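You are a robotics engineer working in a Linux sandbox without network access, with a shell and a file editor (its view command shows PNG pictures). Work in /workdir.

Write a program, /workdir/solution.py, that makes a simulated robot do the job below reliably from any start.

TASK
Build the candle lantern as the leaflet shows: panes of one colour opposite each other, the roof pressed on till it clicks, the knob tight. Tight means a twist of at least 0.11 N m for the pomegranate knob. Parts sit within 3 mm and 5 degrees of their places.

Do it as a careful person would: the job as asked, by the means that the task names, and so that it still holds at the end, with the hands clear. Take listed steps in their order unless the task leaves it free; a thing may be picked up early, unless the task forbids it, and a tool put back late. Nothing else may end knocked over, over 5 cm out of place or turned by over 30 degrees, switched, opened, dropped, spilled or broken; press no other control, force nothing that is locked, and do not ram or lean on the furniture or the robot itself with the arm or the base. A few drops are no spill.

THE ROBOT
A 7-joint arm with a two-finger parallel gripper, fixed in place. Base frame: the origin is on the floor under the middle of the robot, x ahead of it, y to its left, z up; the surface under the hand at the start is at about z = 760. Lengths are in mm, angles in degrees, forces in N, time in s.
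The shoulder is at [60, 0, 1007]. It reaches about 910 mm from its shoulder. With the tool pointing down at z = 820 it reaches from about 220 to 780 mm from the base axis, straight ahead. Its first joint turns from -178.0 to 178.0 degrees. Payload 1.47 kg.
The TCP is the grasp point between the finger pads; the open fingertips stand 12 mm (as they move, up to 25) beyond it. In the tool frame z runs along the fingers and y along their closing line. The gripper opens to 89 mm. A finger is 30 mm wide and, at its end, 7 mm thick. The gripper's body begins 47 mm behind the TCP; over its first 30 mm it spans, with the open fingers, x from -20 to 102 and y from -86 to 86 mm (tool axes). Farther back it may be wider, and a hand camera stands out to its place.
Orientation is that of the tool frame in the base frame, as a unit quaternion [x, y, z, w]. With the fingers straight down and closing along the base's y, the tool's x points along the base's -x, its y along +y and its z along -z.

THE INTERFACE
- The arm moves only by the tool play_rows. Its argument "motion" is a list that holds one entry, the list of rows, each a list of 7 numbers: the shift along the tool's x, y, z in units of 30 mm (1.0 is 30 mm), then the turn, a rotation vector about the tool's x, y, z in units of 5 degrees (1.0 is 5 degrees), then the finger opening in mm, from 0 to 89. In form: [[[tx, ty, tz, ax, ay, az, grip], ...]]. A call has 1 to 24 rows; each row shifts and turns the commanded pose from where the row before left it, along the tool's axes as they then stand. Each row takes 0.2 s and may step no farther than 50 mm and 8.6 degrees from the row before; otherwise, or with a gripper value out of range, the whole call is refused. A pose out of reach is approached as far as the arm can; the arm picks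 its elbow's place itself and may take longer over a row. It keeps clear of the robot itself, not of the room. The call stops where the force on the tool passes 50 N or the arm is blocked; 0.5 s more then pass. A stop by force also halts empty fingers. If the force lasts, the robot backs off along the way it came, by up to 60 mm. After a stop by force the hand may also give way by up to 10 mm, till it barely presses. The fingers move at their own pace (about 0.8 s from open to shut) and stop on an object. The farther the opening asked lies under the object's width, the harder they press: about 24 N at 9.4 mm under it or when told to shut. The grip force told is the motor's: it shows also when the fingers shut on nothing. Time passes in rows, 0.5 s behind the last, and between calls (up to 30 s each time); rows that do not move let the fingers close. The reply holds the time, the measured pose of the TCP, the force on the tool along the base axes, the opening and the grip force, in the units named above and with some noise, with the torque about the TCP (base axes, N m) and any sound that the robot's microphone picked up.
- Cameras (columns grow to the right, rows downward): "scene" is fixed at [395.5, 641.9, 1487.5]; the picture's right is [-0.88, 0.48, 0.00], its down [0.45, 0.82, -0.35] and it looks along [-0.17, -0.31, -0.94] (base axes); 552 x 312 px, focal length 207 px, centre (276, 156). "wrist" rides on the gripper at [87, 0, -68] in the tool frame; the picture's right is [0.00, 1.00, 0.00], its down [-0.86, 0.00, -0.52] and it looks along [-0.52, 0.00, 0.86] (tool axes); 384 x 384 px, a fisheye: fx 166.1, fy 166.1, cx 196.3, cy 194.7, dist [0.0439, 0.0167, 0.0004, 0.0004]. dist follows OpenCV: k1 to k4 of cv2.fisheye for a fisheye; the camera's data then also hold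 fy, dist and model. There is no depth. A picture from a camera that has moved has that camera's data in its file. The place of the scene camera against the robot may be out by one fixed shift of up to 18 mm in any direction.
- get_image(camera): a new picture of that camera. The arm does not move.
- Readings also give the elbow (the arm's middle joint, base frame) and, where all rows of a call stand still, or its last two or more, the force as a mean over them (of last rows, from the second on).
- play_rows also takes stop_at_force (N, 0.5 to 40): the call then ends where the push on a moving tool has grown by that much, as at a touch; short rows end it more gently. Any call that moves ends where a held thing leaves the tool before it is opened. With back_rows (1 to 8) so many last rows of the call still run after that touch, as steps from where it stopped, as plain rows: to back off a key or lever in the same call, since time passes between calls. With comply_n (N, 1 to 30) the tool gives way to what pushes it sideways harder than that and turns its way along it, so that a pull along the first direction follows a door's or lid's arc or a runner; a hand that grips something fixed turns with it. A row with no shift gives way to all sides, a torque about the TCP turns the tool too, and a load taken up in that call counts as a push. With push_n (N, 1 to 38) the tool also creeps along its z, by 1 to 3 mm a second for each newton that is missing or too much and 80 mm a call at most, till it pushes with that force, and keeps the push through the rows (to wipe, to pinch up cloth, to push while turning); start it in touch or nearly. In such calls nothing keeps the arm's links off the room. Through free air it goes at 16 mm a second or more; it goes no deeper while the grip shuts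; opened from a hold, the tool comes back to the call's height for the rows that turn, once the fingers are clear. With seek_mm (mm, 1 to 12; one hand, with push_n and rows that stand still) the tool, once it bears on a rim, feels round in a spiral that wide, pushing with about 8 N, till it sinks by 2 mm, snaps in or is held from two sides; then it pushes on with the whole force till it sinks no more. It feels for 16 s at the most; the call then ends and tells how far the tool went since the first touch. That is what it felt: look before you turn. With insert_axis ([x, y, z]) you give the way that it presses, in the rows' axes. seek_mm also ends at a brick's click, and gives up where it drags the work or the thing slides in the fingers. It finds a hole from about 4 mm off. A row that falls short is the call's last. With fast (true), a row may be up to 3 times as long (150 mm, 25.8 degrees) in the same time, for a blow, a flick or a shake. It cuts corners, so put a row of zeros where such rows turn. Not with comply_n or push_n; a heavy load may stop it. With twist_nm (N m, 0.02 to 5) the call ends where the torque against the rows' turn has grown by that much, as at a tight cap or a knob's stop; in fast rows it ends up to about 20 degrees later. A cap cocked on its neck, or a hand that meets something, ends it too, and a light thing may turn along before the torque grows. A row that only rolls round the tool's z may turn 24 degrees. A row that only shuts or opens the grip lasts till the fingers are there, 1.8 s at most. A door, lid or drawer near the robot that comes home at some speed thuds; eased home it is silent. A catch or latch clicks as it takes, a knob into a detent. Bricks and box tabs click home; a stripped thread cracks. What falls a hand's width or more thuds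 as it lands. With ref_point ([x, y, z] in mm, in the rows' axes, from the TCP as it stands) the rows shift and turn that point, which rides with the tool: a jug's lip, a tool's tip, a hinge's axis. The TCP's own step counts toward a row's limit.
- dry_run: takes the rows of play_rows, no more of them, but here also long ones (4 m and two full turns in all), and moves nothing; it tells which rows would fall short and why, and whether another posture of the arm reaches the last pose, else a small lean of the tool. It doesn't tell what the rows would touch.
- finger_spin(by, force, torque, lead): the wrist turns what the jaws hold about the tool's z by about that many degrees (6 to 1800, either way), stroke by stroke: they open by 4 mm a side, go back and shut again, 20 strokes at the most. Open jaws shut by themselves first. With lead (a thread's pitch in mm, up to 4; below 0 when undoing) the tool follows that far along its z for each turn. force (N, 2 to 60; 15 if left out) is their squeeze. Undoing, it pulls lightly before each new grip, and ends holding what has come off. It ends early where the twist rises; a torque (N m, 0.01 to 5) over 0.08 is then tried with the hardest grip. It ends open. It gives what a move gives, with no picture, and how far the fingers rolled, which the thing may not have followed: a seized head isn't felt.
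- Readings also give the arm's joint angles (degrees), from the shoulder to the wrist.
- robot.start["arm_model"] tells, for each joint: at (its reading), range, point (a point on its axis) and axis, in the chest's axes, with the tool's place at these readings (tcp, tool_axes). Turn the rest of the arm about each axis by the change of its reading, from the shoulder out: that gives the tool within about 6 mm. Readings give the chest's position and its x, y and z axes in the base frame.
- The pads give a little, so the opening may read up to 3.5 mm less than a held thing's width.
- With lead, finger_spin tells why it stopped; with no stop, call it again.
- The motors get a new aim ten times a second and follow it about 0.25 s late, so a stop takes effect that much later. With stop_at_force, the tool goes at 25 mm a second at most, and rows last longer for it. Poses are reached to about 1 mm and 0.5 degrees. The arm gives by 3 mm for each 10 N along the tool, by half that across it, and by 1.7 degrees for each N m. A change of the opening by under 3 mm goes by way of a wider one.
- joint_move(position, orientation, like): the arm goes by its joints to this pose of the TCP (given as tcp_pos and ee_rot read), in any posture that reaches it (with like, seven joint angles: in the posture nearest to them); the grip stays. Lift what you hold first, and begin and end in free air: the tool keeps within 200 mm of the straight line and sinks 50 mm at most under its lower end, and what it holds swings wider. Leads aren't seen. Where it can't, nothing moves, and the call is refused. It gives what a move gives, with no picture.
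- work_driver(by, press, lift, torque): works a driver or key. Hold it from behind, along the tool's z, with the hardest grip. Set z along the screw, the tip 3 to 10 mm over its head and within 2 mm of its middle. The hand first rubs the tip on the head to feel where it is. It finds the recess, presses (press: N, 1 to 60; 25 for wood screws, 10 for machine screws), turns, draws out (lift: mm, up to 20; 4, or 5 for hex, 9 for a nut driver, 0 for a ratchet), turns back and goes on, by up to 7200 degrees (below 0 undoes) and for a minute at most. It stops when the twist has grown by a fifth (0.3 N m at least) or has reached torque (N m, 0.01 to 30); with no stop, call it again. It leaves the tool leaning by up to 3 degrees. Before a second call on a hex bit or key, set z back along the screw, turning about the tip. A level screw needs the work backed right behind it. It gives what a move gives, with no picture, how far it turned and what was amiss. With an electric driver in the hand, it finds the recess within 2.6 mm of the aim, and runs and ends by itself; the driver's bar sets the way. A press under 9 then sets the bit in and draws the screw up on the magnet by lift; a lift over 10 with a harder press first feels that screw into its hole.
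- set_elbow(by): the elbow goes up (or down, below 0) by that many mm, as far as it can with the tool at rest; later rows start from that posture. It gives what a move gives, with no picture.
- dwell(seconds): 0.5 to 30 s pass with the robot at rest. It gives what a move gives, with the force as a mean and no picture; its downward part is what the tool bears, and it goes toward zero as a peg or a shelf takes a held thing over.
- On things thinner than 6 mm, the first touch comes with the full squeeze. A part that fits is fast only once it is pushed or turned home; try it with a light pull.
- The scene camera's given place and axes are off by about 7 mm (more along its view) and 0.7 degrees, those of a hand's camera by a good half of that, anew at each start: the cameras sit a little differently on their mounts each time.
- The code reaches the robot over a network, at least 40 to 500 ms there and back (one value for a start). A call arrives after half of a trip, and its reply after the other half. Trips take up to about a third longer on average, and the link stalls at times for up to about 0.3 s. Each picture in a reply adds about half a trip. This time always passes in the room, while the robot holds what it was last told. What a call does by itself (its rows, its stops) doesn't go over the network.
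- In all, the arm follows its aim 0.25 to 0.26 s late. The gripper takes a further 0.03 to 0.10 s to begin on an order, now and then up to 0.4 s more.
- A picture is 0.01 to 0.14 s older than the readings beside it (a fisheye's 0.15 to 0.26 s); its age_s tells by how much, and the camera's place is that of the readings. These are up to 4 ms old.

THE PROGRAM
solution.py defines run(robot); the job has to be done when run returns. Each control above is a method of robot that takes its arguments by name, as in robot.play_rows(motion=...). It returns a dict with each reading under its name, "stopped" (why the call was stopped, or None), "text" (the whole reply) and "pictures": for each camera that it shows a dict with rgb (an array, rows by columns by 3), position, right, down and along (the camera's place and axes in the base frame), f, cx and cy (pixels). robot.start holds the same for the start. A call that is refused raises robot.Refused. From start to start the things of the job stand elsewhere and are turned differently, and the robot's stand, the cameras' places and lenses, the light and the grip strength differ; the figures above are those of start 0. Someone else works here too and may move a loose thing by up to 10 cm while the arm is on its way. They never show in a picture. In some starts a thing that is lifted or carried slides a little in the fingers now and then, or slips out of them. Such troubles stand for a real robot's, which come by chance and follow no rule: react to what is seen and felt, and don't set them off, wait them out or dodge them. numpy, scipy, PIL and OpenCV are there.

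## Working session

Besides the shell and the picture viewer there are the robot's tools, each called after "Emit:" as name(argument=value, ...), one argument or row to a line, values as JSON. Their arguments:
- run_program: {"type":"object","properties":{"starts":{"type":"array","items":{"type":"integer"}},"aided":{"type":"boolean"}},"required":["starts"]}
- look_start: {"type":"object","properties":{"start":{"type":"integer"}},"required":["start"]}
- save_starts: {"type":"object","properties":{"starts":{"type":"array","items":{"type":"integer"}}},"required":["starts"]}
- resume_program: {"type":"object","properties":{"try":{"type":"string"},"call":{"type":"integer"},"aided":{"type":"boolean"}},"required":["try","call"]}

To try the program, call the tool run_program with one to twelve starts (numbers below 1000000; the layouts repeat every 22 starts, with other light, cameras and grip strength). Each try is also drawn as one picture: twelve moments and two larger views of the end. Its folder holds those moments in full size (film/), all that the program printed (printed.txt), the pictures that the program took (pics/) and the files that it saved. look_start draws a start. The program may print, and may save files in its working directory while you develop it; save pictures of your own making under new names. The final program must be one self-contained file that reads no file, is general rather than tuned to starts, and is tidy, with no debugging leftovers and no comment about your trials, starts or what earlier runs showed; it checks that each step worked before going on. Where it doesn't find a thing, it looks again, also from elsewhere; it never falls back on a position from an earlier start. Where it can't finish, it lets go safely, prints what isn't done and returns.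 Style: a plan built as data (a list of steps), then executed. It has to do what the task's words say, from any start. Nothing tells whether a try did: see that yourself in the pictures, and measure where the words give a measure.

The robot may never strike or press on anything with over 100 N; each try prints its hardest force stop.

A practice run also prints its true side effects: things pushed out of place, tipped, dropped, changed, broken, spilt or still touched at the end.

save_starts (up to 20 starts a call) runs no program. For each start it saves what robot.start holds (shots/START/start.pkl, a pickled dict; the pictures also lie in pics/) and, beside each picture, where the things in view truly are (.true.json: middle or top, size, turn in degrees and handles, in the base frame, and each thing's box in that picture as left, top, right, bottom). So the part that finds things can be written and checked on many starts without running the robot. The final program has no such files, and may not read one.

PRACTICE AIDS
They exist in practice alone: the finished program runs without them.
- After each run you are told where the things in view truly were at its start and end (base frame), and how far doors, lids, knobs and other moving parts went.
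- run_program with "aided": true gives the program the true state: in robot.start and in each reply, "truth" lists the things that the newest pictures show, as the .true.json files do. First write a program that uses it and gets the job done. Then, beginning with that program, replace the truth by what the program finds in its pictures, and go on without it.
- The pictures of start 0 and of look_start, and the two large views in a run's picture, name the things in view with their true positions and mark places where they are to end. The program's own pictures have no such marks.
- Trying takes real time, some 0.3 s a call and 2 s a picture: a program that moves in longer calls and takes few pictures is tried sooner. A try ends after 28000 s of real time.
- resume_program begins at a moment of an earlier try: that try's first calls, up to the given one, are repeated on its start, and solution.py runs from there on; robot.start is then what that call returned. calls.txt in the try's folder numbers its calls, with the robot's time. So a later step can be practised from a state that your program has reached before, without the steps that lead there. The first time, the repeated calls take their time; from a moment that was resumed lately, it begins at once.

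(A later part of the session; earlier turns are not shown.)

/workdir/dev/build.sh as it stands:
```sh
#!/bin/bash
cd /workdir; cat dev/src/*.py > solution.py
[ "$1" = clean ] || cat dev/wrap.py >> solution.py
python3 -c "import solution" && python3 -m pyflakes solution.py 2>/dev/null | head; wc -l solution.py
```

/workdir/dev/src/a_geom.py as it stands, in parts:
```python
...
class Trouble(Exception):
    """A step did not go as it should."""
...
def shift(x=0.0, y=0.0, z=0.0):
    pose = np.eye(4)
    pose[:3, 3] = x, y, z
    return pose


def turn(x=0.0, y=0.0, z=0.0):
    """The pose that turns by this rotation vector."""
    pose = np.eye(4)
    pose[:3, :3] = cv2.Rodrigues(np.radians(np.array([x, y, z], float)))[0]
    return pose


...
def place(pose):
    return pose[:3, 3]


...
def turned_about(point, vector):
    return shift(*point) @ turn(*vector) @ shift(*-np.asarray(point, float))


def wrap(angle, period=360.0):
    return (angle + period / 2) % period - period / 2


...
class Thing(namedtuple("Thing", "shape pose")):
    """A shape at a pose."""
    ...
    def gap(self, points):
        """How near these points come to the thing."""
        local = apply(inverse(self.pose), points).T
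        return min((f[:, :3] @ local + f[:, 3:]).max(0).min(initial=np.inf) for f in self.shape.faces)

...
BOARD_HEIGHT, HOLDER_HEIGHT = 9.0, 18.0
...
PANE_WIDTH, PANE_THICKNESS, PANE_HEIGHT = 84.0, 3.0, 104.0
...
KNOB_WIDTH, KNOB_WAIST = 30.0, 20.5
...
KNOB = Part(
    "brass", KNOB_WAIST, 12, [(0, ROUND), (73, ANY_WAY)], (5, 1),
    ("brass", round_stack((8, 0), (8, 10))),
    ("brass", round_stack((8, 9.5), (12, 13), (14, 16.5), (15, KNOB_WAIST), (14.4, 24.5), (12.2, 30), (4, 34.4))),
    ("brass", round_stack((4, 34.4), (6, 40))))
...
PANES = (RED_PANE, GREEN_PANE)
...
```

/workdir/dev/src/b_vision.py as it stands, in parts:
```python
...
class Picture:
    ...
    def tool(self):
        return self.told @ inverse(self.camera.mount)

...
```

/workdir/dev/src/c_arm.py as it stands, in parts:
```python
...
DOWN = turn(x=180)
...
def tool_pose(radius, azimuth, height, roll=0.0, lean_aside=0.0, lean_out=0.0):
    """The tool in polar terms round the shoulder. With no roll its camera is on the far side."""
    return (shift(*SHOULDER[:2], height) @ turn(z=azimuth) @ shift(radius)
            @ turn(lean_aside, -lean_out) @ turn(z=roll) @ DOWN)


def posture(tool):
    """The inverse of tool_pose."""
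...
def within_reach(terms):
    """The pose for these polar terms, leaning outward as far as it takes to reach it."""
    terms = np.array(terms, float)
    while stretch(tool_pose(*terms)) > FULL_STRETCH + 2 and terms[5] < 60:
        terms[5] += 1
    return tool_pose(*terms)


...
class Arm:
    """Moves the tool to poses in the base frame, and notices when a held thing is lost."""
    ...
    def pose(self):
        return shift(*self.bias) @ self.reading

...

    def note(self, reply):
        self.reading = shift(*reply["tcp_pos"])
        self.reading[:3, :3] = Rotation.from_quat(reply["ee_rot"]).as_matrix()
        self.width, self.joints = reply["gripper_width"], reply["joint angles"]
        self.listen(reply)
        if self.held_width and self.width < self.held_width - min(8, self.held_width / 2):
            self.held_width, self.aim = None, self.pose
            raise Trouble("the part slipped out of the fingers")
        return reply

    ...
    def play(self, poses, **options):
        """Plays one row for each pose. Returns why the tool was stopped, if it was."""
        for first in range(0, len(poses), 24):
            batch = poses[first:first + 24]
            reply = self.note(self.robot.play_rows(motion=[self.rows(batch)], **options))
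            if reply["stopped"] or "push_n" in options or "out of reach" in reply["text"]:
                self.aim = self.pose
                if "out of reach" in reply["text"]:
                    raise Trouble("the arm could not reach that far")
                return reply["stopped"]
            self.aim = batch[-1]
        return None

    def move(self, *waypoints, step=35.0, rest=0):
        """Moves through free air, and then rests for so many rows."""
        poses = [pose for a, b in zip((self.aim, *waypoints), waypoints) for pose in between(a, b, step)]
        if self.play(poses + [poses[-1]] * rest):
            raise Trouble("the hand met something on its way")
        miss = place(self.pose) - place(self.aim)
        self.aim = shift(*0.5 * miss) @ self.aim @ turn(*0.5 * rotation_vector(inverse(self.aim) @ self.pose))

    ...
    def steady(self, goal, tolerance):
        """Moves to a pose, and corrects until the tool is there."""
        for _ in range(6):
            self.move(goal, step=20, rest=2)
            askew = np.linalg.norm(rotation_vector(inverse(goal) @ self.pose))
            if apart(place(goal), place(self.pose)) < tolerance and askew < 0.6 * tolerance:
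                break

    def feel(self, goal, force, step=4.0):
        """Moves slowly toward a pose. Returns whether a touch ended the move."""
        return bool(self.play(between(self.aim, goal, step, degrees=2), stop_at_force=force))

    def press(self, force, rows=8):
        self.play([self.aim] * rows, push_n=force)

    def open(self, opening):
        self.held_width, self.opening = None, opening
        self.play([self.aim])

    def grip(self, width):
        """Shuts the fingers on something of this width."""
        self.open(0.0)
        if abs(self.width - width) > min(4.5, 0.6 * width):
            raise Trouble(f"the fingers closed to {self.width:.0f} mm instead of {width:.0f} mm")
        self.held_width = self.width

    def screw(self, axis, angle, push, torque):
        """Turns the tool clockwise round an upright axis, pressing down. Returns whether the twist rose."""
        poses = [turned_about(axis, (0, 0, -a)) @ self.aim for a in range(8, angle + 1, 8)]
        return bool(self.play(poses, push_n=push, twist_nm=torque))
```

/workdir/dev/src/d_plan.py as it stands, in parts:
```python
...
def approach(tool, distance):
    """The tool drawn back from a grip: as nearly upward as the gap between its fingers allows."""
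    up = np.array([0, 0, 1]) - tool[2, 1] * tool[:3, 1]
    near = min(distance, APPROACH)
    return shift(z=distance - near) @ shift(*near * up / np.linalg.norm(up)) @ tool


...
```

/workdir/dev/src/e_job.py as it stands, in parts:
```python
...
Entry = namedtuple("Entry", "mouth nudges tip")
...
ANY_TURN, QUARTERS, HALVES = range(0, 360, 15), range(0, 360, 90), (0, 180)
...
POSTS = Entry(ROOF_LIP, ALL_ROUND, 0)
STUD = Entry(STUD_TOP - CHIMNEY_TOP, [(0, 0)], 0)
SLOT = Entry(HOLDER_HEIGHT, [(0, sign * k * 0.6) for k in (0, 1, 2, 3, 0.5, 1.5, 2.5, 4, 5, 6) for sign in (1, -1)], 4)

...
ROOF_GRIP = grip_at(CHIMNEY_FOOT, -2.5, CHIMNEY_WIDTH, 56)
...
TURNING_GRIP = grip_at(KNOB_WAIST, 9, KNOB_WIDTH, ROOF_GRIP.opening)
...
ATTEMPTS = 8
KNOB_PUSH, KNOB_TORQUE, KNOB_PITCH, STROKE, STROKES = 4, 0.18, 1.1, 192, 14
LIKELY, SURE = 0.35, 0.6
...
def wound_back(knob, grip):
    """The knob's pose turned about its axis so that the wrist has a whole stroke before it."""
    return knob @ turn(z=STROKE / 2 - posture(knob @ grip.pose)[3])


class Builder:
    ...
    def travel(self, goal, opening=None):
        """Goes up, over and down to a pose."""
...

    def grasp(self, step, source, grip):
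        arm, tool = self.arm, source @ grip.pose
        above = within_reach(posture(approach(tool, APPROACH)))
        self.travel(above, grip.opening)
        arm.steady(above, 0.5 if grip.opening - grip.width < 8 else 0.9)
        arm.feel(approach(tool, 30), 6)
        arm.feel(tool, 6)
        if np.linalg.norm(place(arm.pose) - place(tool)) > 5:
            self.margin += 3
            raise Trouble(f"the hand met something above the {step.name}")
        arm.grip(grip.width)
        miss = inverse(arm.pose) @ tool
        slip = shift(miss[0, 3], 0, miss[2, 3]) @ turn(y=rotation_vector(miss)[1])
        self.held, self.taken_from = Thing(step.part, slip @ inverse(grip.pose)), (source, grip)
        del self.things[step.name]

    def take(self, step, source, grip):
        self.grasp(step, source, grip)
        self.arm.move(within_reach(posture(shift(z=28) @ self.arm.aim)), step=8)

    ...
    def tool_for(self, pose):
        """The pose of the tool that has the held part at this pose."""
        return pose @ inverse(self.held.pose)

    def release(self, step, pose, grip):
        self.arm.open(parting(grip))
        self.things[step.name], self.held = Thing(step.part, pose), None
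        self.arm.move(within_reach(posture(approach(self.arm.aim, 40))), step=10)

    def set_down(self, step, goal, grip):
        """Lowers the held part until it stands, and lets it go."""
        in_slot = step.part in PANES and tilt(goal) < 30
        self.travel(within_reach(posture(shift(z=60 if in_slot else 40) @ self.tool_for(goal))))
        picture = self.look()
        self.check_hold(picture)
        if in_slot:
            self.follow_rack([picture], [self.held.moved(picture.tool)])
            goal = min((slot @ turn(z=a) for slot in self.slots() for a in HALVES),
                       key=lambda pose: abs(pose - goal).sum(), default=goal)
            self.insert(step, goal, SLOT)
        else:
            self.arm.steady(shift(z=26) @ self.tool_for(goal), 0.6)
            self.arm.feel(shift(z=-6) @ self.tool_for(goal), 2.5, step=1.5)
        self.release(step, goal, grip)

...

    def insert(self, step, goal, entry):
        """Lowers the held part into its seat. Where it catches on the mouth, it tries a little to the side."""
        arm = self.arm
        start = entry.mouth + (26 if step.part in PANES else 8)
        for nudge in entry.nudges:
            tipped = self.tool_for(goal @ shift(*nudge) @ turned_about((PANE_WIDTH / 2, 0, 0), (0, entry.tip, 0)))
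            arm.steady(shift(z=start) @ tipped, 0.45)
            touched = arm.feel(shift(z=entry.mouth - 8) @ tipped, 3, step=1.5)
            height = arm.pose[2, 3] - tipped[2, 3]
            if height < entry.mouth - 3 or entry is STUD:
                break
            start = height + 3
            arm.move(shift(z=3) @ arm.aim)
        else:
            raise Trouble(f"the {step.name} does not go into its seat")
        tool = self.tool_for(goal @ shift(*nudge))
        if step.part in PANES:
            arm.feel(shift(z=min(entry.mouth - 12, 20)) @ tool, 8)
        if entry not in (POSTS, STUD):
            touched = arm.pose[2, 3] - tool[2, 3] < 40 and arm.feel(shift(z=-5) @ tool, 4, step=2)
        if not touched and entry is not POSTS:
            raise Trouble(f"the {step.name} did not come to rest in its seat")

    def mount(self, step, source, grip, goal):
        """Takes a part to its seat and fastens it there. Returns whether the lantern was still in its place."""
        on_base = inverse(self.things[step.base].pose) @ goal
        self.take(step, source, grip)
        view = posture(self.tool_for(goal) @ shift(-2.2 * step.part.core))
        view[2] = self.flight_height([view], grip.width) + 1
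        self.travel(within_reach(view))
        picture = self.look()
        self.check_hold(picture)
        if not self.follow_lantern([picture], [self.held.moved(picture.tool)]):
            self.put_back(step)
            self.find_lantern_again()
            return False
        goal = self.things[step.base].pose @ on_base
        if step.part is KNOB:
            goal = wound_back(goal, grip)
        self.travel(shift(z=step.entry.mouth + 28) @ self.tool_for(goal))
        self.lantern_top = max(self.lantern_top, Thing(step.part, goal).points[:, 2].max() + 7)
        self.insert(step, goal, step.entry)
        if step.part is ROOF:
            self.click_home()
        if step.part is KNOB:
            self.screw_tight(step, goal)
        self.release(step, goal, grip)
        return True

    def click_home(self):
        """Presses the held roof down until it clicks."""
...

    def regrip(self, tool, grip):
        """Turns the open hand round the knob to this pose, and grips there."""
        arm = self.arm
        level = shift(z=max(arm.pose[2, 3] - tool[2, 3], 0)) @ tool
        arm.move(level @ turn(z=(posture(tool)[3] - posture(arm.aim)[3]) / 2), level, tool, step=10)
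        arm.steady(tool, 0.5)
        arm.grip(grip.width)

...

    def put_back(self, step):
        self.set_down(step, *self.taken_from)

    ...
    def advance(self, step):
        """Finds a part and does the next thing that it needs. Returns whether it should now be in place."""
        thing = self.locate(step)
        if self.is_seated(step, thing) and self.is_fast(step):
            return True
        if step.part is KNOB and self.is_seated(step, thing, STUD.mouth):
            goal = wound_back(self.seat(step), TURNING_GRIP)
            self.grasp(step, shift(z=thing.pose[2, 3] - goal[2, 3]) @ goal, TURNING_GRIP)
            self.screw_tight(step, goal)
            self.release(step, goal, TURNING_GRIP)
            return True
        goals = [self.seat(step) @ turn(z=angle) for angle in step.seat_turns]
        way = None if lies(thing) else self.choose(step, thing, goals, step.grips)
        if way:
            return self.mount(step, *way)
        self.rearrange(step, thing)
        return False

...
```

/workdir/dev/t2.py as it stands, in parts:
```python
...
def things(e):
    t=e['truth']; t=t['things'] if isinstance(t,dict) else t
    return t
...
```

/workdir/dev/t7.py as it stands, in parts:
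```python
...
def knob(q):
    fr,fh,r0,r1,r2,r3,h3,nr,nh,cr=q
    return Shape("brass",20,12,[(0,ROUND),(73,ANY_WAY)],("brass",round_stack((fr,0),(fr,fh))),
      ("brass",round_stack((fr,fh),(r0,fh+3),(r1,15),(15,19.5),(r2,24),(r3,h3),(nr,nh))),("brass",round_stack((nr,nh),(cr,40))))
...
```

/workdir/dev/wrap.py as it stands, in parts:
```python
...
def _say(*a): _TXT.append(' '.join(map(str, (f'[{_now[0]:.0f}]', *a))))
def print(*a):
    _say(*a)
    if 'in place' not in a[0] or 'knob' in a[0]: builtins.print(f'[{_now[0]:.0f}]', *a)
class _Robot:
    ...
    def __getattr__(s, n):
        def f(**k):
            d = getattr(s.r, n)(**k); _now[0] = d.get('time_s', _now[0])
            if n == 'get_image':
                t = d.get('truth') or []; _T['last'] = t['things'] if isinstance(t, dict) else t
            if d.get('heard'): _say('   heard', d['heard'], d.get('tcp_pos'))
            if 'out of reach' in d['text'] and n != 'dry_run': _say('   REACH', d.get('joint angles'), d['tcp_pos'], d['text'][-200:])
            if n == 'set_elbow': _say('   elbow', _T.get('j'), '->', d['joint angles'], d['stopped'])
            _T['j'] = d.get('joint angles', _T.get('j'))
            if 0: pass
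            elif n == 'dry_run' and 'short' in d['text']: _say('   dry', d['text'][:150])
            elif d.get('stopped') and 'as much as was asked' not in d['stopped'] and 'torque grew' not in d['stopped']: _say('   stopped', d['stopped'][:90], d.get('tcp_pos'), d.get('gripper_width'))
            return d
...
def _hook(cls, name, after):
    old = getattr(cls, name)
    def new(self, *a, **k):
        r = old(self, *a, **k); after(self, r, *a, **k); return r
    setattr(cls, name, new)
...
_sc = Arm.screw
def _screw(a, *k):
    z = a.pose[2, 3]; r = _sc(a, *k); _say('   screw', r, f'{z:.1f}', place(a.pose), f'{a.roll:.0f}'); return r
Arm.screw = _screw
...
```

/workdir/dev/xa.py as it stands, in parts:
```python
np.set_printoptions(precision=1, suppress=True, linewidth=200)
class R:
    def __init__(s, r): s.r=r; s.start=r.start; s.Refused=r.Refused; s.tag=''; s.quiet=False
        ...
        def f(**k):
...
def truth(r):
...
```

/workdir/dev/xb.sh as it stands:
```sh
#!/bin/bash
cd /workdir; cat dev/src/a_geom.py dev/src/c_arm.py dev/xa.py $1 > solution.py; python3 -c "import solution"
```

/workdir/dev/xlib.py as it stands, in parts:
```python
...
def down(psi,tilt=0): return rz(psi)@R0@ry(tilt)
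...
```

```bash
cd /workdir && cat > dev/x1.py <<'E'
def run(robot):
    r=R(robot); arm=Arm(r); arm.opening=0.0; arm.clicked=True
    axis=np.array([278.0,379.7,0])
    def at(z,roll): 
        return tool_pose(*posture(shift(*axis[:2],z)@DOWN)[:3],roll)
    def goto(tool):
        r.quiet=True
        level = shift(z=max(arm.pose[2, 3] - tool[2, 3], 0)) @ tool
        arm.move(level, tool, step=10)
        arm.steady(tool, 0.5); r.quiet=False
    def click():
        if arm.clicked: return
        r.quiet=True; r.tag='   c'; arm.open(56)
        goto(shift(*axis[:2],936.5)@turn(z=92)@DOWN); r.quiet=True; arm.grip(36)
        if not arm.clicked: arm.press(10); arm.press(2,5)
        arm.open(56); arm.move(shift(z=36)@arm.aim,step=10); r.quiet=False
    r.tag='down'
    arm.feel(shift(z=-16)@arm.aim,3,step=4)
    arm.press(4,4); arm.screw(axis,64,4,.18)
    z=971.2
    for name,seq in (('G2',(33,26)),('G3',(31.5,28)),('G1',(0,))):
        for k in range(4):
            click(); goto(at(z,33)); r.tag=name
            for o in seq: arm.open(o)
            arm.open(40)
    for force,by in ((6,180),(6,180),(15,180),(15,180),(6,360),(15,360)):
        click(); goto(at(z,33)); arm.open(38); r.tag=f'spin{force}'
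        d=arm.note(r.finger_spin(by=by,force=force,lead=1.1)); arm.aim=arm.pose; z=arm.pose[2,3]; arm.opening=arm.width
        print([l for l in d['text'].split('\n') if 'roll' in l or 'stopped' in l]); truth(r)
E
dev/xb.sh dev/x1.py
```

```text
(no output)
```

Emit:
resume_program(
  try="026_start2",
  call=350,
  aided=true,
)

```text
start 2: the program crashed; ended at 838 s after 172 calls; force stops 0; side effects: none; picture: runs/030_start2/film.png
truly, at the start (base frame, mm): lantern frame middle [278.0, 380.0, 819.0], turned -178.0 degrees; lantern candle middle [425.0, 340.0, 786.0], turned 102.0 degrees; red glass pane middle [80.0, 545.0, 821.0], turned -46.0 degrees; green glass pane middle [122.0, 585.0, 821.0], turned -46.0 degrees; red glass pane middle [205.0, 666.0, 821.0], turned -46.0 degrees; green glass pane middle [164.0, 626.0, 821.0], turned -46.0 degrees; lantern roof middle [491.0, 197.0, 802.0], turned -49.0 degrees; pomegranate knob middle [322.0, 241.0, 780.0], turned -158.0 degrees; glass pane board middle [143.0, 606.0, 773.0], turned -46.0 degrees
truly, at the end (base frame, mm): lantern frame middle [278.0, 380.0, 819.0], turned -178.0 degrees; green glass pane middle [277.0, 426.0, 826.0], turned -178.0 degrees; lantern roof middle [278.0, 380.0, 903.0], turned 2.0 degrees; pomegranate knob middle [278.0, 380.0, 954.0], turned 71.0 degrees; glass pane board middle [143.0, 606.0, 773.0], turned -46.0 degrees; lantern roof board middle [484.0, 216.0, 764.0], turned -45.0 degrees; lantern leaflet middle [643.0, 502.0, 893.0], turned -45.0 degrees
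 0.01, 0.02] 36.1 snap 
G1 [277.7, 378.9, 971.4] r35 F [-0.62, -0.14, 0.02] T [0.0, -0.01, -0.01] 29.8  
G1 [278.7, 379.4, 971.5] r35 F [-0.48, -0.07, -0.23] T [-0.05, 0.0, 0.0] 39.7  
G1 [277.7, 379.8, 971.8] r35 F [-0.84, -0.11, -0.19] T [0.01, 0.0, 0.01] 29.8  
G1 [278.6, 380.4, 971.9] r35 F [-0.34, 0.05, -0.01] T [-0.01, 0.01, -0.02] 39.3  
G1 [277.7, 379.8, 971.4] r34 F [-0.18, -0.04, -0.02] T [0.0, 0.01, -0.01] 38.1  
spin6 [277.2, 379.7, 970.7] r-99 F [0.1, -0.3, -0.1] T [-0.1, 0.0, -0.01] 29.5 pop it has come off its threa
['fingers rolled: 134.0', 'stopped: it has come off its thread and is still held']
[([278.0, 380.0, 903.0], 2.0, 0), ([278.0, 379.0, 955.0], 157.0, 0)]
   c [277.7, 379.9, 936.8] r34 F [-0.33, 0.08, 0.14] T [0.02, 0.05, -0.04] 36.3 snap 
   c [277.9, 378.8, 970.5] r35 F [-0.23, -0.12, 0.16] T [0.01, -0.01, 0.0] 38.5  
spin6 [277.7, 380.6, 969.8] r-144 F [0.06, 0.06, -0.06] T [0.01, -0.02, 0.02] 44.6  
['fingers rolled: 180.0']
[([278.0, 380.0, 903.0], 2.0, 0), ([278.0, 380.0, 955.0], -23.0, 0)]
spin6 [278.0, 379.0, 969.5] r35 F [-0.18, 0.08, 0.16] T [0.0, -0.03, 0.0] 37.5  
spin15 [277.0, 379.2, 969.0] r-51 F [0.7, -0.6, -0.9] T [-0.04, 0.03, -0.02] 29.6 pop it has come off its threa
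['fingers rolled: 86.0', 'stopped: it has come off its thread and is still held']
[([278.0, 379.0, 903.0], 3.0, 0), ([278.0, 379.0, 954.0], -109.0, 0)]
   c [277.6, 380.6, 937.2] r34 F [1.57, 1.04, 0.79] T [-0.06, 0.0, 0.0] 35.7 snap 
   c [278.0, 379.5, 968.8] r35 F [0.02, 0.06, 0.14] T [-0.01, -0.01, -0.02] 38.2  
spin15 [277.4, 379.9, 968.6] r-144 F [-0.01, 0.27, 0.02] T [0.01, -0.03, -0.02] 44.5  
['fingers rolled: 180.0']
[([278.0, 380.0, 903.0], 2.0, 0), ([278.0, 380.0, 954.0], 71.0, 0)]
Traceback (most recent call last):
  File "solution.py", line 429, in run
    click(); goto(at(z,33)); arm.open(38); r.tag=f'spin{force}'
             ~~~~^^^^^^^^^^
  File "solution.py", line 411, in goto
    arm.move(level, tool, step=10)
    ~~~~~~~~^^^^^^^^^^^^^^^^^^^^^^
  File "solution.py", line 350, in move
    if self.play(poses + [poses[-1]] * rest):
       ~~~~~~~~~^^^^^^^^^^^^^^^^^^^^^^^^^^^^
  File "solution.py", line 342, in play
    raise Trouble("the arm could not reach that far")
<run_path>.Trouble: the arm could not reach that far
```

```bash
cd /workdir; cat runs/030_start2/printed.txt | cut -c1-150 | head -50
```

```text
down [277.9, 379.1, 973.1] r97 F [-0.2, -0.6, -1.9] T [-0.06, 0.01, -0.01] 29.8 pop stopped in row 4: the for
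down [278.0, 379.6, 973.0] r97 F [-1.67, 0.52, 3.06] T [-0.19, 0.05, 0.0] 29.8  
down [278.2, 379.4, 972.8] r33 F [-0.9, -0.5, 2.7] T [-0.03, 0.06, -0.04] 29.8  
   c [277.6, 379.0, 936.5] r33 F [-0.25, -0.28, 0.32] T [0.0, 0.02, 0.02] 36.1 snap 
G2 [277.9, 380.1, 971.8] r35 F [-0.05, 0.05, 0.05] T [-0.03, -0.01, 0.0] 33.4  
G2 [277.8, 380.1, 971.8] r35 F [-0.44, 0.06, 0.11] T [0.0, 0.0, 0.02] 29.9  
G2 [277.8, 380.1, 971.8] r35 F [-0.34, 0.15, 0.01] T [-0.03, -0.02, 0.01] 40.0  
G2 [277.7, 379.9, 970.7] r35 F [0.25, 0.25, 0.34] T [0.0, 0.02, -0.01] 33.1  
G2 [277.6, 379.9, 970.8] r35 F [-0.22, -0.08, 0.29] T [0.0, 0.03, -0.01] 29.6  
G2 [277.6, 379.9, 970.8] r35 F [-0.01, 0.07, 0.17] T [-0.01, 0.02, 0.02] 40.1  
G2 [278.4, 379.8, 971.5] r35 F [-0.02, 0.08, 0.16] T [-0.03, -0.01, 0.0] 32.9  
G2 [277.7, 379.9, 971.7] r35 F [-1.21, 0.04, 0.44] T [-0.01, 0.03, 0.03] 30.1  
G2 [278.1, 380.1, 971.8] r35 F [-0.55, -0.29, 0.17] T [0.01, 0.02, 0.01] 39.7  
G2 [278.0, 379.8, 970.8] r35 F [0.21, 0.01, -0.07] T [0.0, 0.02, -0.02] 33.2  
G2 [277.6, 379.8, 970.9] r35 F [-0.79, -0.23, 0.16] T [0.0, 0.03, -0.02] 29.6  
G2 [277.7, 379.9, 970.9] r35 F [-0.6, 0.16, 0.02] T [-0.03, 0.0, 0.01] 40.1  
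G3 [277.6, 379.6, 972.1] r34 F [0.32, -0.06, 0.03] T [-0.02, 0.02, -0.01] 31.3  
G3 [277.6, 379.5, 972.2] r34 F [0.13, 0.02, -0.08] T [-0.01, 0.02, 0.02] 29.8  
G3 [277.6, 379.5, 972.2] r34 F [0.01, -0.06, 0.1] T [0.0, -0.04, 0.02] 39.7  
G3 [277.7, 379.5, 971.1] r35 F [0.03, -0.13, 0.13] T [0.03, -0.01, -0.03] 31.5  
G3 [277.7, 379.5, 971.1] r35 F [-0.32, -0.34, 0.0] T [0.03, 0.0, -0.01] 29.4  
G3 [277.7, 379.5, 971.1] r35 F [-0.16, -0.09, 0.34] T [0.01, -0.03, 0.02] 40.1  
G3 [278.0, 379.2, 971.8] r34 F [-0.09, 0.22, -0.12] T [0.03, 0.01, -0.01] 31.1  
G3 [277.6, 379.2, 971.8] r34 F [-1.16, -0.17, 0.17] T [0.01, 0.02, -0.03] 30.0  
G3 [278.6, 379.7, 971.8] r34 F [-0.57, -0.07, 0.17] T [0.04, 0.0, 0.01] 39.5  
G3 [278.3, 379.9, 971.5] r35 F [0.14, -0.05, 0.11] T [0.0, 0.02, 0.01] 31.3  
G3 [277.5, 380.0, 971.7] r35 F [-1.15, -0.21, 0.46] T [0.0, 0.03, 0.01] 30.0  
G3 [277.7, 379.9, 971.7] r35 F [-0.79, -0.25, -0.21] T [0.04, 0.01, 0.04] 40.4  
G1 [277.4, 379.7, 970.6] r35 F [-0.3, -0.2, -0.02] T [-0.02, 0.03, 0.05] 29.6  
G1 [277.5, 379.7, 970.6] r34 F [-0.38, 0.14, -0.11] T [0.01, 0.0, 0.02] 39.7  
G1 [278.2, 379.6, 971.5] r35 F [-0.4, -0.19, -0.12] T [-0.01, 0.08, -0.03] 29.4 pop 
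G1 [278.2, 379.7, 971.5] r35 F [-0.37, -0.02, -0.23] T [-0.03, 0.01, 0.03] 39.5  
   c [277.7, 379.8, 936.3] r33 F [-0.61, 1.1, 0.09] T [-0.04, 0.01, 0.02] 36.1 snap 
G1 [277.7, 378.9, 971.4] r35 F [-0.62, -0.14, 0.02] T [0.0, -0.01, -0.01] 29.8  
G1 [278.7, 379.4, 971.5] r35 F [-0.48, -0.07, -0.23] T [-0.05, 0.0, 0.0] 39.7  
G1 [277.7, 379.8, 971.8] r35 F [-0.84, -0.11, -0.19] T [0.01, 0.0, 0.01] 29.8  
G1 [278.6, 380.4, 971.9] r35 F [-0.34, 0.05, -0.01] T [-0.01, 0.01, -0.02] 39.3  
G1 [277.7, 379.8, 971.4] r34 F [-0.18, -0.04, -0.02] T [0.0, 0.01, -0.01] 38.1  
spin6 [277.2, 379.7, 970.7] r-99 F [0.1, -0.3, -0.1] T [-0.1, 0.0, -0.01] 29.5 pop it has come off its threa
['fingers rolled: 134.0', 'stopped: it has come off its thread and is still held']
[([278.0, 380.0, 903.0], 2.0, 0), ([278.0, 379.0, 955.0], 157.0, 0)]
   c [277.7, 379.9, 936.8] r34 F [-0.33, 0.08, 0.14] T [0.02, 0.05, -0.04] 36.3 snap 
   c [277.9, 378.8, 970.5] r35 F [-0.23, -0.12, 0.16] T [0.01, -0.01, 0.0] 38.5  
spin6 [277.7, 380.6, 969.8] r-144 F [0.06, 0.06, -0.06] T [0.01, -0.02, 0.02] 44.6  
['fingers rolled: 180.0']
[([278.0, 380.0, 903.0], 2.0, 0), ([278.0, 380.0, 955.0], -23.0, 0)]
spin6 [278.0, 379.0, 969.5] r35 F [-0.18, 0.08, 0.16] T [0.0, -0.03, 0.0] 37.5  
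spin15 [277.0, 379.2, 969.0] r-51 F [0.7, -0.6, -0.9] T [-0.04, 0.03, -0.02] 29.6 pop it has come off its threa
['fingers rolled: 86.0', 'stopped: it has come off its thread and is still held']
[([278.0, 379.0, 903.0], 3.0, 0), ([278.0, 379.0, 954.0], -109.0, 0)]
```

```bash
cd /workdir && python3 - <<'E'
s=open('dev/x1.py').read()
s=s[:s.index("    for name,seq in")]
s=s.replace("arm.move(level, tool, step=10)","arm.move(level @ turn(z=(posture(tool)[3] - posture(arm.aim)[3]) / 2), level, tool, step=10)")
s+='''    done=64
    for k in range(12):
        name,seq,opt=(('S1',(31.5,28),{}),('S2',(31.5,28),dict(comply_n=1)),('S3',(33,26),dict(comply_n=2)))[k%3]
        click(); goto(at(971.4-done*1.1/360,96)); r.tag=name; r.quiet=True
        for o in seq: arm.open(o)
        r.quiet=False
        ps=[turned_about(axis,(0,0,-a))@arm.aim for a in range(8,193,8)]
        if not opt: ps=[shift(z=-(i+1)*8*1.1/360-.5)@p for i,p in enumerate(ps)]
        t=r.d['time_s']; s=arm.play(ps,twist_nm=0.18,**opt); arm.aim=arm.pose
        done+=96-arm.roll; r.quiet=True; print('     ',round(r.d['time_s']-t,1),r.d['grip_force'],end=' ')
        arm.open(44); truth(r)
'''
open('dev/x1.py','w').write(s)
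E
dev/xb.sh dev/x1.py
```

```text
(no output)
```

Emit:
resume_program(
  try="026_start2",
  call=350,
  aided=true,
)

```text
start 2: the program ran to its end; ended at 853 s after 135 calls; force stops 0; side effects: none; picture: runs/031_start2/film.png
truly, at the start (base frame, mm): lantern frame middle [278.0, 380.0, 819.0], turned -178.0 degrees; lantern candle middle [425.0, 340.0, 786.0], turned 102.0 degrees; red glass pane middle [80.0, 545.0, 821.0], turned -46.0 degrees; green glass pane middle [122.0, 585.0, 821.0], turned -46.0 degrees; red glass pane middle [205.0, 666.0, 821.0], turned -46.0 degrees; green glass pane middle [164.0, 626.0, 821.0], turned -46.0 degrees; lantern roof middle [491.0, 197.0, 802.0], turned -49.0 degrees; pomegranate knob middle [322.0, 241.0, 780.0], turned -158.0 degrees; glass pane board middle [143.0, 606.0, 773.0], turned -46.0 degrees
truly, at the end (base frame, mm): lantern frame middle [278.0, 380.0, 819.0], turned -178.0 degrees; green glass pane middle [277.0, 426.0, 826.0], turned -178.0 degrees; lantern roof middle [278.0, 380.0, 903.0], turned 2.0 degrees; pomegranate knob middle [278.0, 380.0, 949.0], turned -100.0 degrees; glass pane board middle [143.0, 606.0, 773.0], turned -46.0 degrees; lantern roof board middle [484.0, 216.0, 764.0], turned -45.0 degrees; lantern leaflet middle [643.0, 502.0, 893.0], turned -45.0 degrees
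down [277.9, 379.1, 973.1] r97 F [-0.2, -0.6, -1.9] T [-0.06, 0.01, -0.01] 29.8 pop stopped in row 4: the for
down [278.0, 379.6, 973.0] r97 F [-1.67, 0.52, 3.06] T [-0.19, 0.05, 0.0] 29.8  
down [278.2, 379.3, 972.8] r33 F [-0.9, -0.4, 2.2] T [-0.01, 0.02, -0.02] 29.8  
   c [277.6, 379.6, 936.1] r33 F [-0.12, -0.23, 0.15] T [-0.05, 0.05, -0.02] 36.0 snap 
S1 [278.0, 379.5, 970.3] r-93 F [-1.9, -1.7, -0.3] T [-0.06, 0.02, 0.0] 29.3  
      5.4 3.0 [([278.0, 380.0, 903.0], 2.0, 0), ([278.0, 380.0, 955.0], 101.0, 0)]
S2 [278.7, 379.1, 970.5] r-93 F [-1.7, -0.4, 0.6] T [-0.05, 0.0, 0.01] 29.5  
      5.4 2.8 [([278.0, 380.0, 903.0], 2.0, 0), ([278.0, 380.0, 954.0], -81.0, 0)]
S3 [277.1, 380.2, 969.7] r-93 F [-1.0, 1.6, -1.0] T [0.07, 0.01, 0.05] 29.6  
      5.4 7.9 [([278.0, 380.0, 903.0], 2.0, 0), ([278.0, 380.0, 954.0], 86.0, 0)]
S1 [278.2, 379.7, 969.0] r-93 F [-0.8, -3.8, 1.3] T [-0.05, 0.04, 0.06] 29.6  
      5.4 3.2 [([278.0, 380.0, 903.0], 2.0, 0), ([278.0, 380.0, 953.0], -101.0, 0)]
S2 [277.3, 380.0, 967.7] r-93 F [-0.4, 0.4, -0.5] T [0.01, -0.04, 0.0] 29.5  
      5.4 3.3 [([278.0, 380.0, 903.0], 2.0, 0), ([278.0, 380.0, 952.0], 67.0, 0)]
S3 [277.8, 379.7, 967.4] r-93 F [0.3, -0.3, -1.0] T [-0.01, -0.03, -0.06] 29.6  
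      5.4 8.1 [([278.0, 380.0, 903.0], 2.0, 0), ([278.0, 380.0, 952.0], -125.0, 0)]
S1 [277.6, 379.6, 967.6] r-92 F [0.0, -0.5, -0.2] T [0.0, 0.01, 0.03] 29.3  
      5.5 2.9 [([278.0, 380.0, 903.0], 2.0, 0), ([278.0, 380.0, 951.0], 46.0, 0)]
S2 [278.0, 379.5, 967.4] r-93 F [0.0, -0.5, -0.5] T [-0.04, -0.03, 0.02] 30.0  
      5.4 3.8 [([278.0, 380.0, 903.0], 2.0, 0), ([278.0, 380.0, 950.0], -145.0, 0)]
S3 [277.5, 379.7, 965.4] r-92 F [0.0, -0.2, -0.2] T [-0.03, 0.01, -0.02] 29.5  
      5.4 9.6 [([278.0, 380.0, 903.0], 2.0, 0), ([278.0, 380.0, 950.0], 23.0, 0)]
S1 [277.8, 379.7, 965.3] r-92 F [-0.6, -0.2, 0.5] T [-0.02, 0.01, 0.01] 29.5  
      6.6 4.1 [([278.0, 380.0, 903.0], 2.0, 0), ([278.0, 380.0, 949.0], -94.0, 0)]
S2 [276.4, 380.5, 965.7] r-93 F [1.4, 3.0, -0.3] T [0.03, -0.02, 0.04] 29.6  
      7.8 3.1 [([278.0, 380.0, 903.0], 2.0, 0), ([278.0, 380.0, 949.0], -97.0, 0)]
S3 [278.1, 379.2, 964.5] r82 F [-0.1, -0.2, -0.4] T [0.03, 0.01, -0.07] 29.9  stopped in row 3: the tor
      1.3 8.0 [([278.0, 380.0, 903.0], 2.0, 0), ([278.0, 380.0, 949.0], -100.0, 0)]
```

```bash
cd /workdir; cat runs/031_start2/printed.txt | cut -c1-150 | head -30
```

```text
down [277.9, 379.1, 973.1] r97 F [-0.2, -0.6, -1.9] T [-0.06, 0.01, -0.01] 29.8 pop stopped in row 4: the for
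down [278.0, 379.6, 973.0] r97 F [-1.67, 0.52, 3.06] T [-0.19, 0.05, 0.0] 29.8  
down [278.2, 379.3, 972.8] r33 F [-0.9, -0.4, 2.2] T [-0.01, 0.02, -0.02] 29.8  
   c [277.6, 379.6, 936.1] r33 F [-0.12, -0.23, 0.15] T [-0.05, 0.05, -0.02] 36.0 snap 
S1 [278.0, 379.5, 970.3] r-93 F [-1.9, -1.7, -0.3] T [-0.06, 0.02, 0.0] 29.3  
      5.4 3.0 [([278.0, 380.0, 903.0], 2.0, 0), ([278.0, 380.0, 955.0], 101.0, 0)]
S2 [278.7, 379.1, 970.5] r-93 F [-1.7, -0.4, 0.6] T [-0.05, 0.0, 0.01] 29.5  
      5.4 2.8 [([278.0, 380.0, 903.0], 2.0, 0), ([278.0, 380.0, 954.0], -81.0, 0)]
S3 [277.1, 380.2, 969.7] r-93 F [-1.0, 1.6, -1.0] T [0.07, 0.01, 0.05] 29.6  
      5.4 7.9 [([278.0, 380.0, 903.0], 2.0, 0), ([278.0, 380.0, 954.0], 86.0, 0)]
S1 [278.2, 379.7, 969.0] r-93 F [-0.8, -3.8, 1.3] T [-0.05, 0.04, 0.06] 29.6  
      5.4 3.2 [([278.0, 380.0, 903.0], 2.0, 0), ([278.0, 380.0, 953.0], -101.0, 0)]
S2 [277.3, 380.0, 967.7] r-93 F [-0.4, 0.4, -0.5] T [0.01, -0.04, 0.0] 29.5  
      5.4 3.3 [([278.0, 380.0, 903.0], 2.0, 0), ([278.0, 380.0, 952.0], 67.0, 0)]
S3 [277.8, 379.7, 967.4] r-93 F [0.3, -0.3, -1.0] T [-0.01, -0.03, -0.06] 29.6  
      5.4 8.1 [([278.0, 380.0, 903.0], 2.0, 0), ([278.0, 380.0, 952.0], -125.0, 0)]
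S1 [277.6, 379.6, 967.6] r-92 F [0.0, -0.5, -0.2] T [0.0, 0.01, 0.03] 29.3  
      5.5 2.9 [([278.0, 380.0, 903.0], 2.0, 0), ([278.0, 380.0, 951.0], 46.0, 0)]
S2 [278.0, 379.5, 967.4] r-93 F [0.0, -0.5, -0.5] T [-0.04, -0.03, 0.02] 30.0  
      5.4 3.8 [([278.0, 380.0, 903.0], 2.0, 0), ([278.0, 380.0, 950.0], -145.0, 0)]
S3 [277.5, 379.7, 965.4] r-92 F [0.0, -0.2, -0.2] T [-0.03, 0.01, -0.02] 29.5  
      5.4 9.6 [([278.0, 380.0, 903.0], 2.0, 0), ([278.0, 380.0, 950.0], 23.0, 0)]
S1 [277.8, 379.7, 965.3] r-92 F [-0.6, -0.2, 0.5] T [-0.02, 0.01, 0.01] 29.5  
      6.6 4.1 [([278.0, 380.0, 903.0], 2.0, 0), ([278.0, 380.0, 949.0], -94.0, 0)]
S2 [276.4, 380.5, 965.7] r-93 F [1.4, 3.0, -0.3] T [0.03, -0.02, 0.04] 29.6  
      7.8 3.1 [([278.0, 380.0, 903.0], 2.0, 0), ([278.0, 380.0, 949.0], -97.0, 0)]
S3 [278.1, 379.2, 964.5] r82 F [-0.1, -0.2, -0.4] T [0.03, 0.01, -0.07] 29.9  stopped in row 3: the tor
      1.3 8.0 [([278.0, 380.0, 903.0], 2.0, 0), ([278.0, 380.0, 949.0], -100.0, 0)]
```

```bash
cd /workdir && python3 - <<'E'
p='dev/src/c_arm.py'; s=open(p).read()
s=s.replace('''    def grip(self, width):
        """Shuts the fingers on something of this width."""
        self.open(0.0)
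        if abs(self.width - width) > min(4.5, 0.6 * width):
            raise Trouble(f"the fingers closed to {self.width:.0f} mm instead of {width:.0f} mm")
        self.held_width = self.width

    def screw(self, axis, angle, push, torque):
        """Turns the tool clockwise round an upright axis, pressing down. Returns whether the twist rose."""
        poses = [turned_about(axis, (0, 0, -a)) @ self.aim for a in range(8, angle + 1, 8)]
        return bool(self.play(poses, push_n=push, twist_nm=torque))
''','''    def grip(self, width):
        """Shuts the fingers on something of this width."""
        self.open(0.0)
        if abs(self.width - width) > min(4.5, 0.6 * width):
            raise Trouble(f"the fingers closed to {self.width:.0f} mm instead of {width:.0f} mm")
        self.held_width = self.width

    def pinch(self, width, squeeze):
        """Closes the fingers softly on something, asking for so much less than its width."""
        self.open(width + 3)
        self.open(width - squeeze)
        if self.width < width - squeeze / 2:
            raise Trouble("there is nothing between the fingers")

    def screw(self, axis, angle, **options):
        """Turns the tool clockwise round an upright axis. Returns whether a rising twist stopped it."""
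        return bool(self.play([turned_about(axis, (0, 0, -a)) @ self.aim for a in range(8, angle + 1, 8)], **options))
''')
s=s.replace('''if reply["stopped"] or "push_n" in options or "out of reach" in reply["text"]:''','''if reply["stopped"] or {"push_n", "comply_n"} & set(options) or "out of reach" in reply["text"]:''')
open(p,'w').write(s)

p='dev/src/e_job.py'; s=open(p).read()
a=s.index("    def regrip(self, tool, grip):"); b=s.index("    def put_back(self, step):")
s=s[:a]+'''    def reach_round(self, tool):
        """Turns the open hand round the knob to this pose."""
        arm = self.arm
        level = shift(z=max(arm.pose[2, 3] - tool[2, 3], 0)) @ tool
        arm.move(level @ turn(z=(posture(tool)[3] - posture(arm.aim)[3]) / 2), level, tool, step=10)
        arm.steady(tool, 0.5)

    def click_again(self):
        """The thread can jerk the roof's catch open as it takes. Presses the roof home by its chimney."""
        tools = [self.things["roof"].pose @ turn(z=a) @ ROOF_GRIP.pose for a in QUARTERS]
        self.reach_round(min(tools, key=lambda tool: abs(posture(tool)[3])))
        self.arm.grip(ROOF_GRIP.width)
        self.click_home()
        self.arm.open(ROOF_GRIP.opening)
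        self.arm.move(shift(z=36) @ self.arm.aim, step=10)

    def screw_tight(self, step, rise):
        """Turns the knob, which stands so high over its seat, until two strokes running end at the full twist.
        A soft pinch spares the roof's catch; it gets firmer only if the pads slip on the seated knob."""
        arm, seat = self.arm, wound_back(self.seat(step), TURNING_GRIP)
        self.things[step.name], self.held, stops = Thing(KNOB, seat), None, 0
        while stops < 2 or not arm.clicked:
            if rise < -OVERRUN:
                raise Trouble("the knob turns but does not get tight")
            arm.open(TURNING_GRIP.opening)
            if not arm.clicked:
                self.click_again()
            self.reach_round(shift(z=max(rise, 0)) @ seat @ TURNING_GRIP.pose)
            arm.pinch(KNOB_WIDTH, max(SOFT_SQUEEZE, -4 * rise))
            stops = stops + 1 if arm.screw(place(seat), STROKE, twist_nm=KNOB_TORQUE, comply_n=2) else 0
            rise -= KNOB_PITCH * STROKE / 360
        self.knob_tight = True

'''+s[b:]
s=s.replace('''        if step.part is KNOB:
            self.screw_tight(step, goal)
        self.release(step, goal, grip)''','''        if step.part is KNOB:
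            self.arm.press(KNOB_PUSH, rows=4)
            self.arm.screw(place(goal), STROKE, twist_nm=KNOB_TORQUE, push_n=KNOB_PUSH)
            self.screw_tight(step, STUD.mouth - KNOB_PITCH * STROKE / 360)
        self.release(step, goal, grip)''')
s=s.replace('''            goal = wound_back(self.seat(step), TURNING_GRIP)
            self.grasp(step, shift(z=thing.pose[2, 3] - goal[2, 3]) @ goal, TURNING_GRIP)
            self.screw_tight(step, goal)
            self.release(step, goal, TURNING_GRIP)
''','''            goal = wound_back(self.seat(step), TURNING_GRIP)
            self.travel(approach(goal @ TURNING_GRIP.pose, APPROACH), TURNING_GRIP.opening)
            self.screw_tight(step, thing.pose[2, 3] - goal[2, 3])
            self.release(step, goal, TURNING_GRIP)
''')
s=s.replace("KNOB_PUSH, KNOB_TORQUE, KNOB_PITCH, STROKE, STROKES = 4, 0.18, 1.1, 192, 14","KNOB_PUSH, KNOB_TORQUE, KNOB_PITCH, STROKE, SOFT_SQUEEZE, OVERRUN = 4, 0.18, 1.1, 192, 4, 4")
s=s.replace("arm.feel(shift(z=-5) @ tool, 4, step=2)","arm.feel(shift(z=-10) @ tool, 4, step=2)")
s=s.replace("self.arm.feel(shift(z=-6) @ self.tool_for(goal), 2.5, step=1.5)","self.arm.feel(shift(z=-8) @ self.tool_for(goal), 2.5, step=1.5)")
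a=s.index("    def grasp(self, step, source, grip):")
s=s.replace("    def grasp(self, step, source, grip):","    def take(self, step, source, grip):").replace('''        del self.things[step.name]

    def take(self, step, source, grip):
        self.grasp(step, source, grip)
        self.arm.move(within_reach(posture(shift(z=28) @ self.arm.aim)), step=8)''','''        del self.things[step.name]
        arm.move(within_reach(posture(shift(z=28) @ arm.aim)), step=8)''')
open(p,'w').write(s)
p='dev/wrap.py'; s=open(p).read()
s=s.replace("def _screw(a, *k):\n    z = a.pose[2, 3]; r = _sc(a, *k)","def _screw(a, *k, **o):\n    z = a.pose[2, 3]; r = _sc(a, *k, **o)")
s=s.replace("if 'out of reach' in d['text'] and n != 'dry_run': _say('   REACH', d.get('joint angles'), d['tcp_pos'], d['text'][-200:])","if 'out of reach' in d['text'] and n == 'play_rows': _say('   REACH', d.get('joint angles'), d['tcp_pos'])")
open(p,'w').write(s)
E
awk '$2>378 && $2<400' runs/026_start12/calls.txt | tr '\n' ';'
cat > dev/x1.py <<'E'
def run(robot):
    r=R(robot); arm=Arm(r); arm.opening=0.0
    top=arm.pose; n=np.array([np.cos(np.radians(60)),np.sin(np.radians(60)),0])
    def pane():
        d=r.get_image(camera='wrist'); t=d['truth']; t=t['things'] if isinstance(t,dict) else t
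        print([(x['centre'],x['yaw'],x['tilt']) for x in t if 'board' in x['name'] and 'pane' in x['name'] or 'red' in x['name'] and x['centre'][0]<200])
    pane()
    for off in (0,1.5,-1.5,2.5,-2.5,.8):
        r.quiet=True; r.tag=f'{off}'
        st=shift(*off*n)@top
        arm.steady(shift(z=-20)@st,.45); r.quiet=False
        arm.feel(shift(z=-34)@st,3,step=1.5)
        if arm.pose[2,3]>top[2,3]-29:
            t=r.d['time_s']
            ax=(arm.aim[:3,:3].T@[0,0,-1]).tolist()
            arm.play([arm.aim]*2,push_n=4,seek_mm=4,insert_axis=ax)
            print('   ',round(r.d['time_s']-t,1),[l for l in r.d['text'].split('\n') if 'seek' in l or 'touch' in l or 'sank' in l], (place(arm.pose)-place(top))@n, arm.pose[2,3]-top[2,3])
        pane(); r.quiet=True
        arm.move(shift(z=top[2,3]-20-arm.aim[2,3])@arm.aim,step=5)
E
dev/xb.sh dev/x1.py
```

```text
210 378.7 s play_rows;211 380.2 s play_rows;212 381.3 s dwell;213 381.5 s get_image;214 383.0 s play_rows;215 384.4 s play_rows;216 389.0 s play_rows;217 389.9 s play_rows;218 391.1 s play_rows;219 392.3 s play_rows;220 393.6 s play_rows;221 395.2 s play_rows;222 396.0 s play_rows;223 397.2 s play_rows;224 398.5 s play_rows;225 399.7 s play_rows;
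```

Emit:
resume_program(
  try="026_start12",
  call=215,
  aided=true,
)

```text
start 12: the program ran to its end; ended at 515 s after 55 calls; force stops 0; side effects: lantern pane2 is still touched; picture: runs/032_start12/film.png
truly, at the start (base frame, mm): lantern frame middle [358.0, 396.0, 819.0], turned -114.0 degrees; lantern candle middle [426.0, 199.0, 790.0], turned -75.0 degrees; red glass pane middle [117.0, 606.0, 821.0], turned -30.0 degrees; green glass pane middle [146.0, 656.0, 821.0], turned -30.0 degrees; red glass pane middle [205.0, 756.0, 821.0], turned -30.0 degrees; green glass pane middle [175.0, 706.0, 821.0], turned -30.0 degrees; lantern roof middle [556.0, 342.0, 802.0], turned 113.0 degrees; pomegranate knob middle [614.0, 211.0, 789.0], turned 83.0 degrees; glass pane board middle [161.0, 681.0, 773.0], turned -30.0 degrees
truly, at the end (base frame, mm): lantern frame middle [358.0, 396.0, 819.0], turned -114.0 degrees; lantern candle middle [358.0, 397.0, 800.0], turned -34.0 degrees; red glass pane middle [315.0, 416.0, 826.0], turned -114.0 degrees; green glass pane middle [152.0, 652.0, 821.0], turned -30.0 degrees; red glass pane middle [119.0, 603.0, 849.0], turned -31.0 degrees; green glass pane middle [181.0, 703.0, 821.0], turned -30.0 degrees; lantern roof middle [556.0, 342.0, 802.0], turned 113.0 degrees; pomegranate knob middle [614.0, 211.0, 789.0], turned 83.0 degrees; glass pane board middle [167.0, 677.0, 773.0], turned -30.0 degrees; craft stick middle [166.0, 923.0, 761.0], turned -47.0 degrees; craft stick middle [183.0, 924.0, 761.0], turned -46.0 degrees; craft stick middle [181.0, 946.0, 761.0], turned -45.0 degrees; craft stick middle [207.0, 941.0, 761.0], turned -43.0 degrees; craft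 stick middle [205.0, 979.0, 761.0], turned -36.0 degrees; craft stick middle [260.0, 988.0, 761.0], turned -21.0 degrees
.8, 600.9, 855.9] r-46 F [-0.14, -0.1, 1.59] T [0.03, -0.02, -0.01] 83.8  stopped in row 2: it sank
    5.0 ['the tool went since the first touch: [-0.5, -0.7, -18.2]', 'stopped in row 2: it sank and bears again, or is held from two sides; the commanded pose is now the measured one'] -0.6696152422706815 -45.80000000000007
[([120.0, 604.0, 823.0], -30.0, 3), ([161.0, 681.0, 773.0], -30.0, 0)]
1.5 [122.4, 603.2, 874.2] r-44 F [-0.3, -0.5, 0.2] T [-0.05, -0.04, 0.01] 83.8  stopped in row 7: the for
1.5 [123.3, 599.9, 855.9] r-45 F [0.02, -0.18, 2.06] T [-0.02, -0.01, 0.0] 83.8  stopped in row 2: it sank
    7.1 ['the tool went since the first touch: [0.3, -3.3, -18.5]', 'stopped in row 2: it sank and bears again, or is held from two sides; the commanded pose is now the measured one'] -0.2856406460551198 -45.80000000000007
[([123.0, 602.0, 823.0], -31.0, 3), ([160.0, 681.0, 773.0], -30.0, 0)]
-1.5 [120.7, 599.7, 874.3] r-44 F [0.8, 0.9, 0.4] T [-0.03, -0.04, 0.03] 83.8  stopped in row 7: the for
-1.5 [124.2, 603.4, 860.5] r-43 F [0.25, -0.37, 2.7] T [0.0, -0.03, 0.04] 83.8  stopped in row 2: it sank
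    8.6 ['the tool went since the first touch: [3.9, 3.4, -13.4]', 'stopped in row 2: it sank and bears again, or is held from two sides; the commanded pose is now the measured one'] 3.1954482671904185 -41.200000000000045
[([122.0, 605.0, 828.0], -31.0, 5), ([160.0, 681.0, 773.0], -30.0, 0)]
2.5 [123.2, 602.7, 873.9] r-43 F [-0.2, -0.1, -1.4] T [-0.01, 0.01, -0.01] 83.8  stopped in row 7: the for
2.5 [125.6, 599.5, 855.8] r-44 F [-0.28, -0.38, 2.91] T [0.21, 0.07, 0.4] 83.8  
    18.6 ['the tool went since the first touch: [3.5, -3.8, -3.9]'] 0.5179491924311233 -45.90000000000009
[([125.0, 602.0, 823.0], -30.0, 4), ([166.0, 679.0, 773.0], -29.0, 0)]
-2.5 [119.1, 599.1, 874.1] r-44 F [0.6, -0.1, 0.6] T [-0.05, 0.0, 0.02] 83.8  stopped in row 8: the for
-2.5 [119.6, 597.9, 873.9] r-42 F [0.3, -0.11, 3.32] T [0.04, -0.08, 0.02] 83.8  
    17.2 ['the tool went since the first touch: [0.7, -1.2, -0.1]'] -3.867691453623999 -27.800000000000068
[([118.0, 600.0, 842.0], -29.0, 5), ([167.0, 677.0, 773.0], -30.0, 0)]
0.8 [121.7, 602.5, 873.5] r-44 F [-0.1, 0.3, -0.2] T [0.01, -0.03, 0.0] 83.8  stopped in row 9: the for
0.8 [121.2, 602.5, 873.0] r-43 F [0.2, -0.13, 3.4] T [-0.03, -0.04, -0.02] 83.8  
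    17.2 ['the tool went since the first touch: [-0.3, 0.1, -0.7]'] 0.9160254037844429 -28.700000000000045
[([119.0, 602.0, 841.0], -30.0, 10), ([167.0, 677.0, 773.0], -30.0, 0)]
```

```bash
cd /workdir && python3 - <<'E'
p='dev/src/c_arm.py'; s=open(p).read()
s=s.replace('''    def open(self, opening):''','''    def seek(self, radius):
        """Bears down and feels round for a gap. Returns the level way that the tool went."""
        before = place(self.pose)
        self.play([self.aim] * 2, push_n=4, seek_mm=radius, insert_axis=(-self.aim[2, :3]).tolist())
        return (place(self.pose) - before)[:2]

    def open(self, opening):''')
open(p,'w').write(s)
p='dev/src/e_job.py'; s=open(p).read()
a=s.index("    def insert(self, step, goal, entry):"); b=s.index("    def mount(self, step")
s=s[:a]+'''    def insert(self, step, goal, entry):
        """Lowers the held part into its seat. Where it catches on the mouth, it tries a little to the side."""
        arm = self.arm
        start = entry.mouth + (26 if step.part in PANES else 8)
        for attempt, nudge in enumerate(entry.nudges):
            tipped = self.tool_for(goal @ shift(*nudge) @ turned_about((PANE_WIDTH / 2, 0, 0), (0, entry.tip, 0)))
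            arm.steady(shift(z=start) @ tipped, 0.45)
            touched = arm.feel(shift(z=entry.mouth - 8) @ tipped, 3, step=1.5)
            if entry is SLOT and attempt == 0 and arm.height_over(tipped) > entry.mouth - 3:
                goal = shift(*arm.seek(4)) @ goal
            if arm.height_over(tipped) < entry.mouth - 3 or entry is STUD:
                break
            start = arm.height_over(tipped) + 3
            arm.move(shift(z=3) @ arm.pose)
        else:
            raise Trouble(f"the {step.name} does not go into its seat")
        tool = self.tool_for(goal @ shift(*nudge))
        if step.part in PANES:
            arm.feel(shift(z=min(entry.mouth - 12, 20)) @ tool, 8)
        if entry not in (POSTS, STUD):
            touched = arm.feel(shift(z=-10) @ tool, 4, step=2) and arm.height_over(tool) < min(entry.mouth - 3, 30)
        if not touched and entry is not POSTS:
            raise Trouble(f"the {step.name} did not come to rest in its seat")

'''+s[b:]
s=s.replace("level = shift(z=max(arm.pose[2, 3] - tool[2, 3], 0)) @ tool","level = shift(z=max(arm.height_over(tool), 0)) @ tool")
s=s.replace("SLOT = Entry(HOLDER_HEIGHT, [(0, sign * k * 0.6) for k in (0, 1, 2, 3, 0.5, 1.5, 2.5, 4, 5, 6) for sign in (1, -1)], 4)",
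"SLOT = Entry(HOLDER_HEIGHT, [(0, sign * k * 0.6) for k in (0, 1, 0.5, 2, 1.5, 3, 2.5, 4, 5, 6) for sign in (1, -1)], 4)")
open(p,'w').write(s)
p='dev/src/c_arm.py'; s=open(p).read()
s=s.replace('''    def note(self, reply):''','''    def height_over(self, pose):
        return self.pose[2, 3] - pose[2, 3]

    def note(self, reply):''')
open(p,'w').write(s)
E
cat >> dev/wrap.py <<'E'
_hook(Arm, 'seek', lambda a, r, *k: _say('   seek', r, place(a.pose)))
E
dev/build.sh
```

```text
1551 solution.py
```

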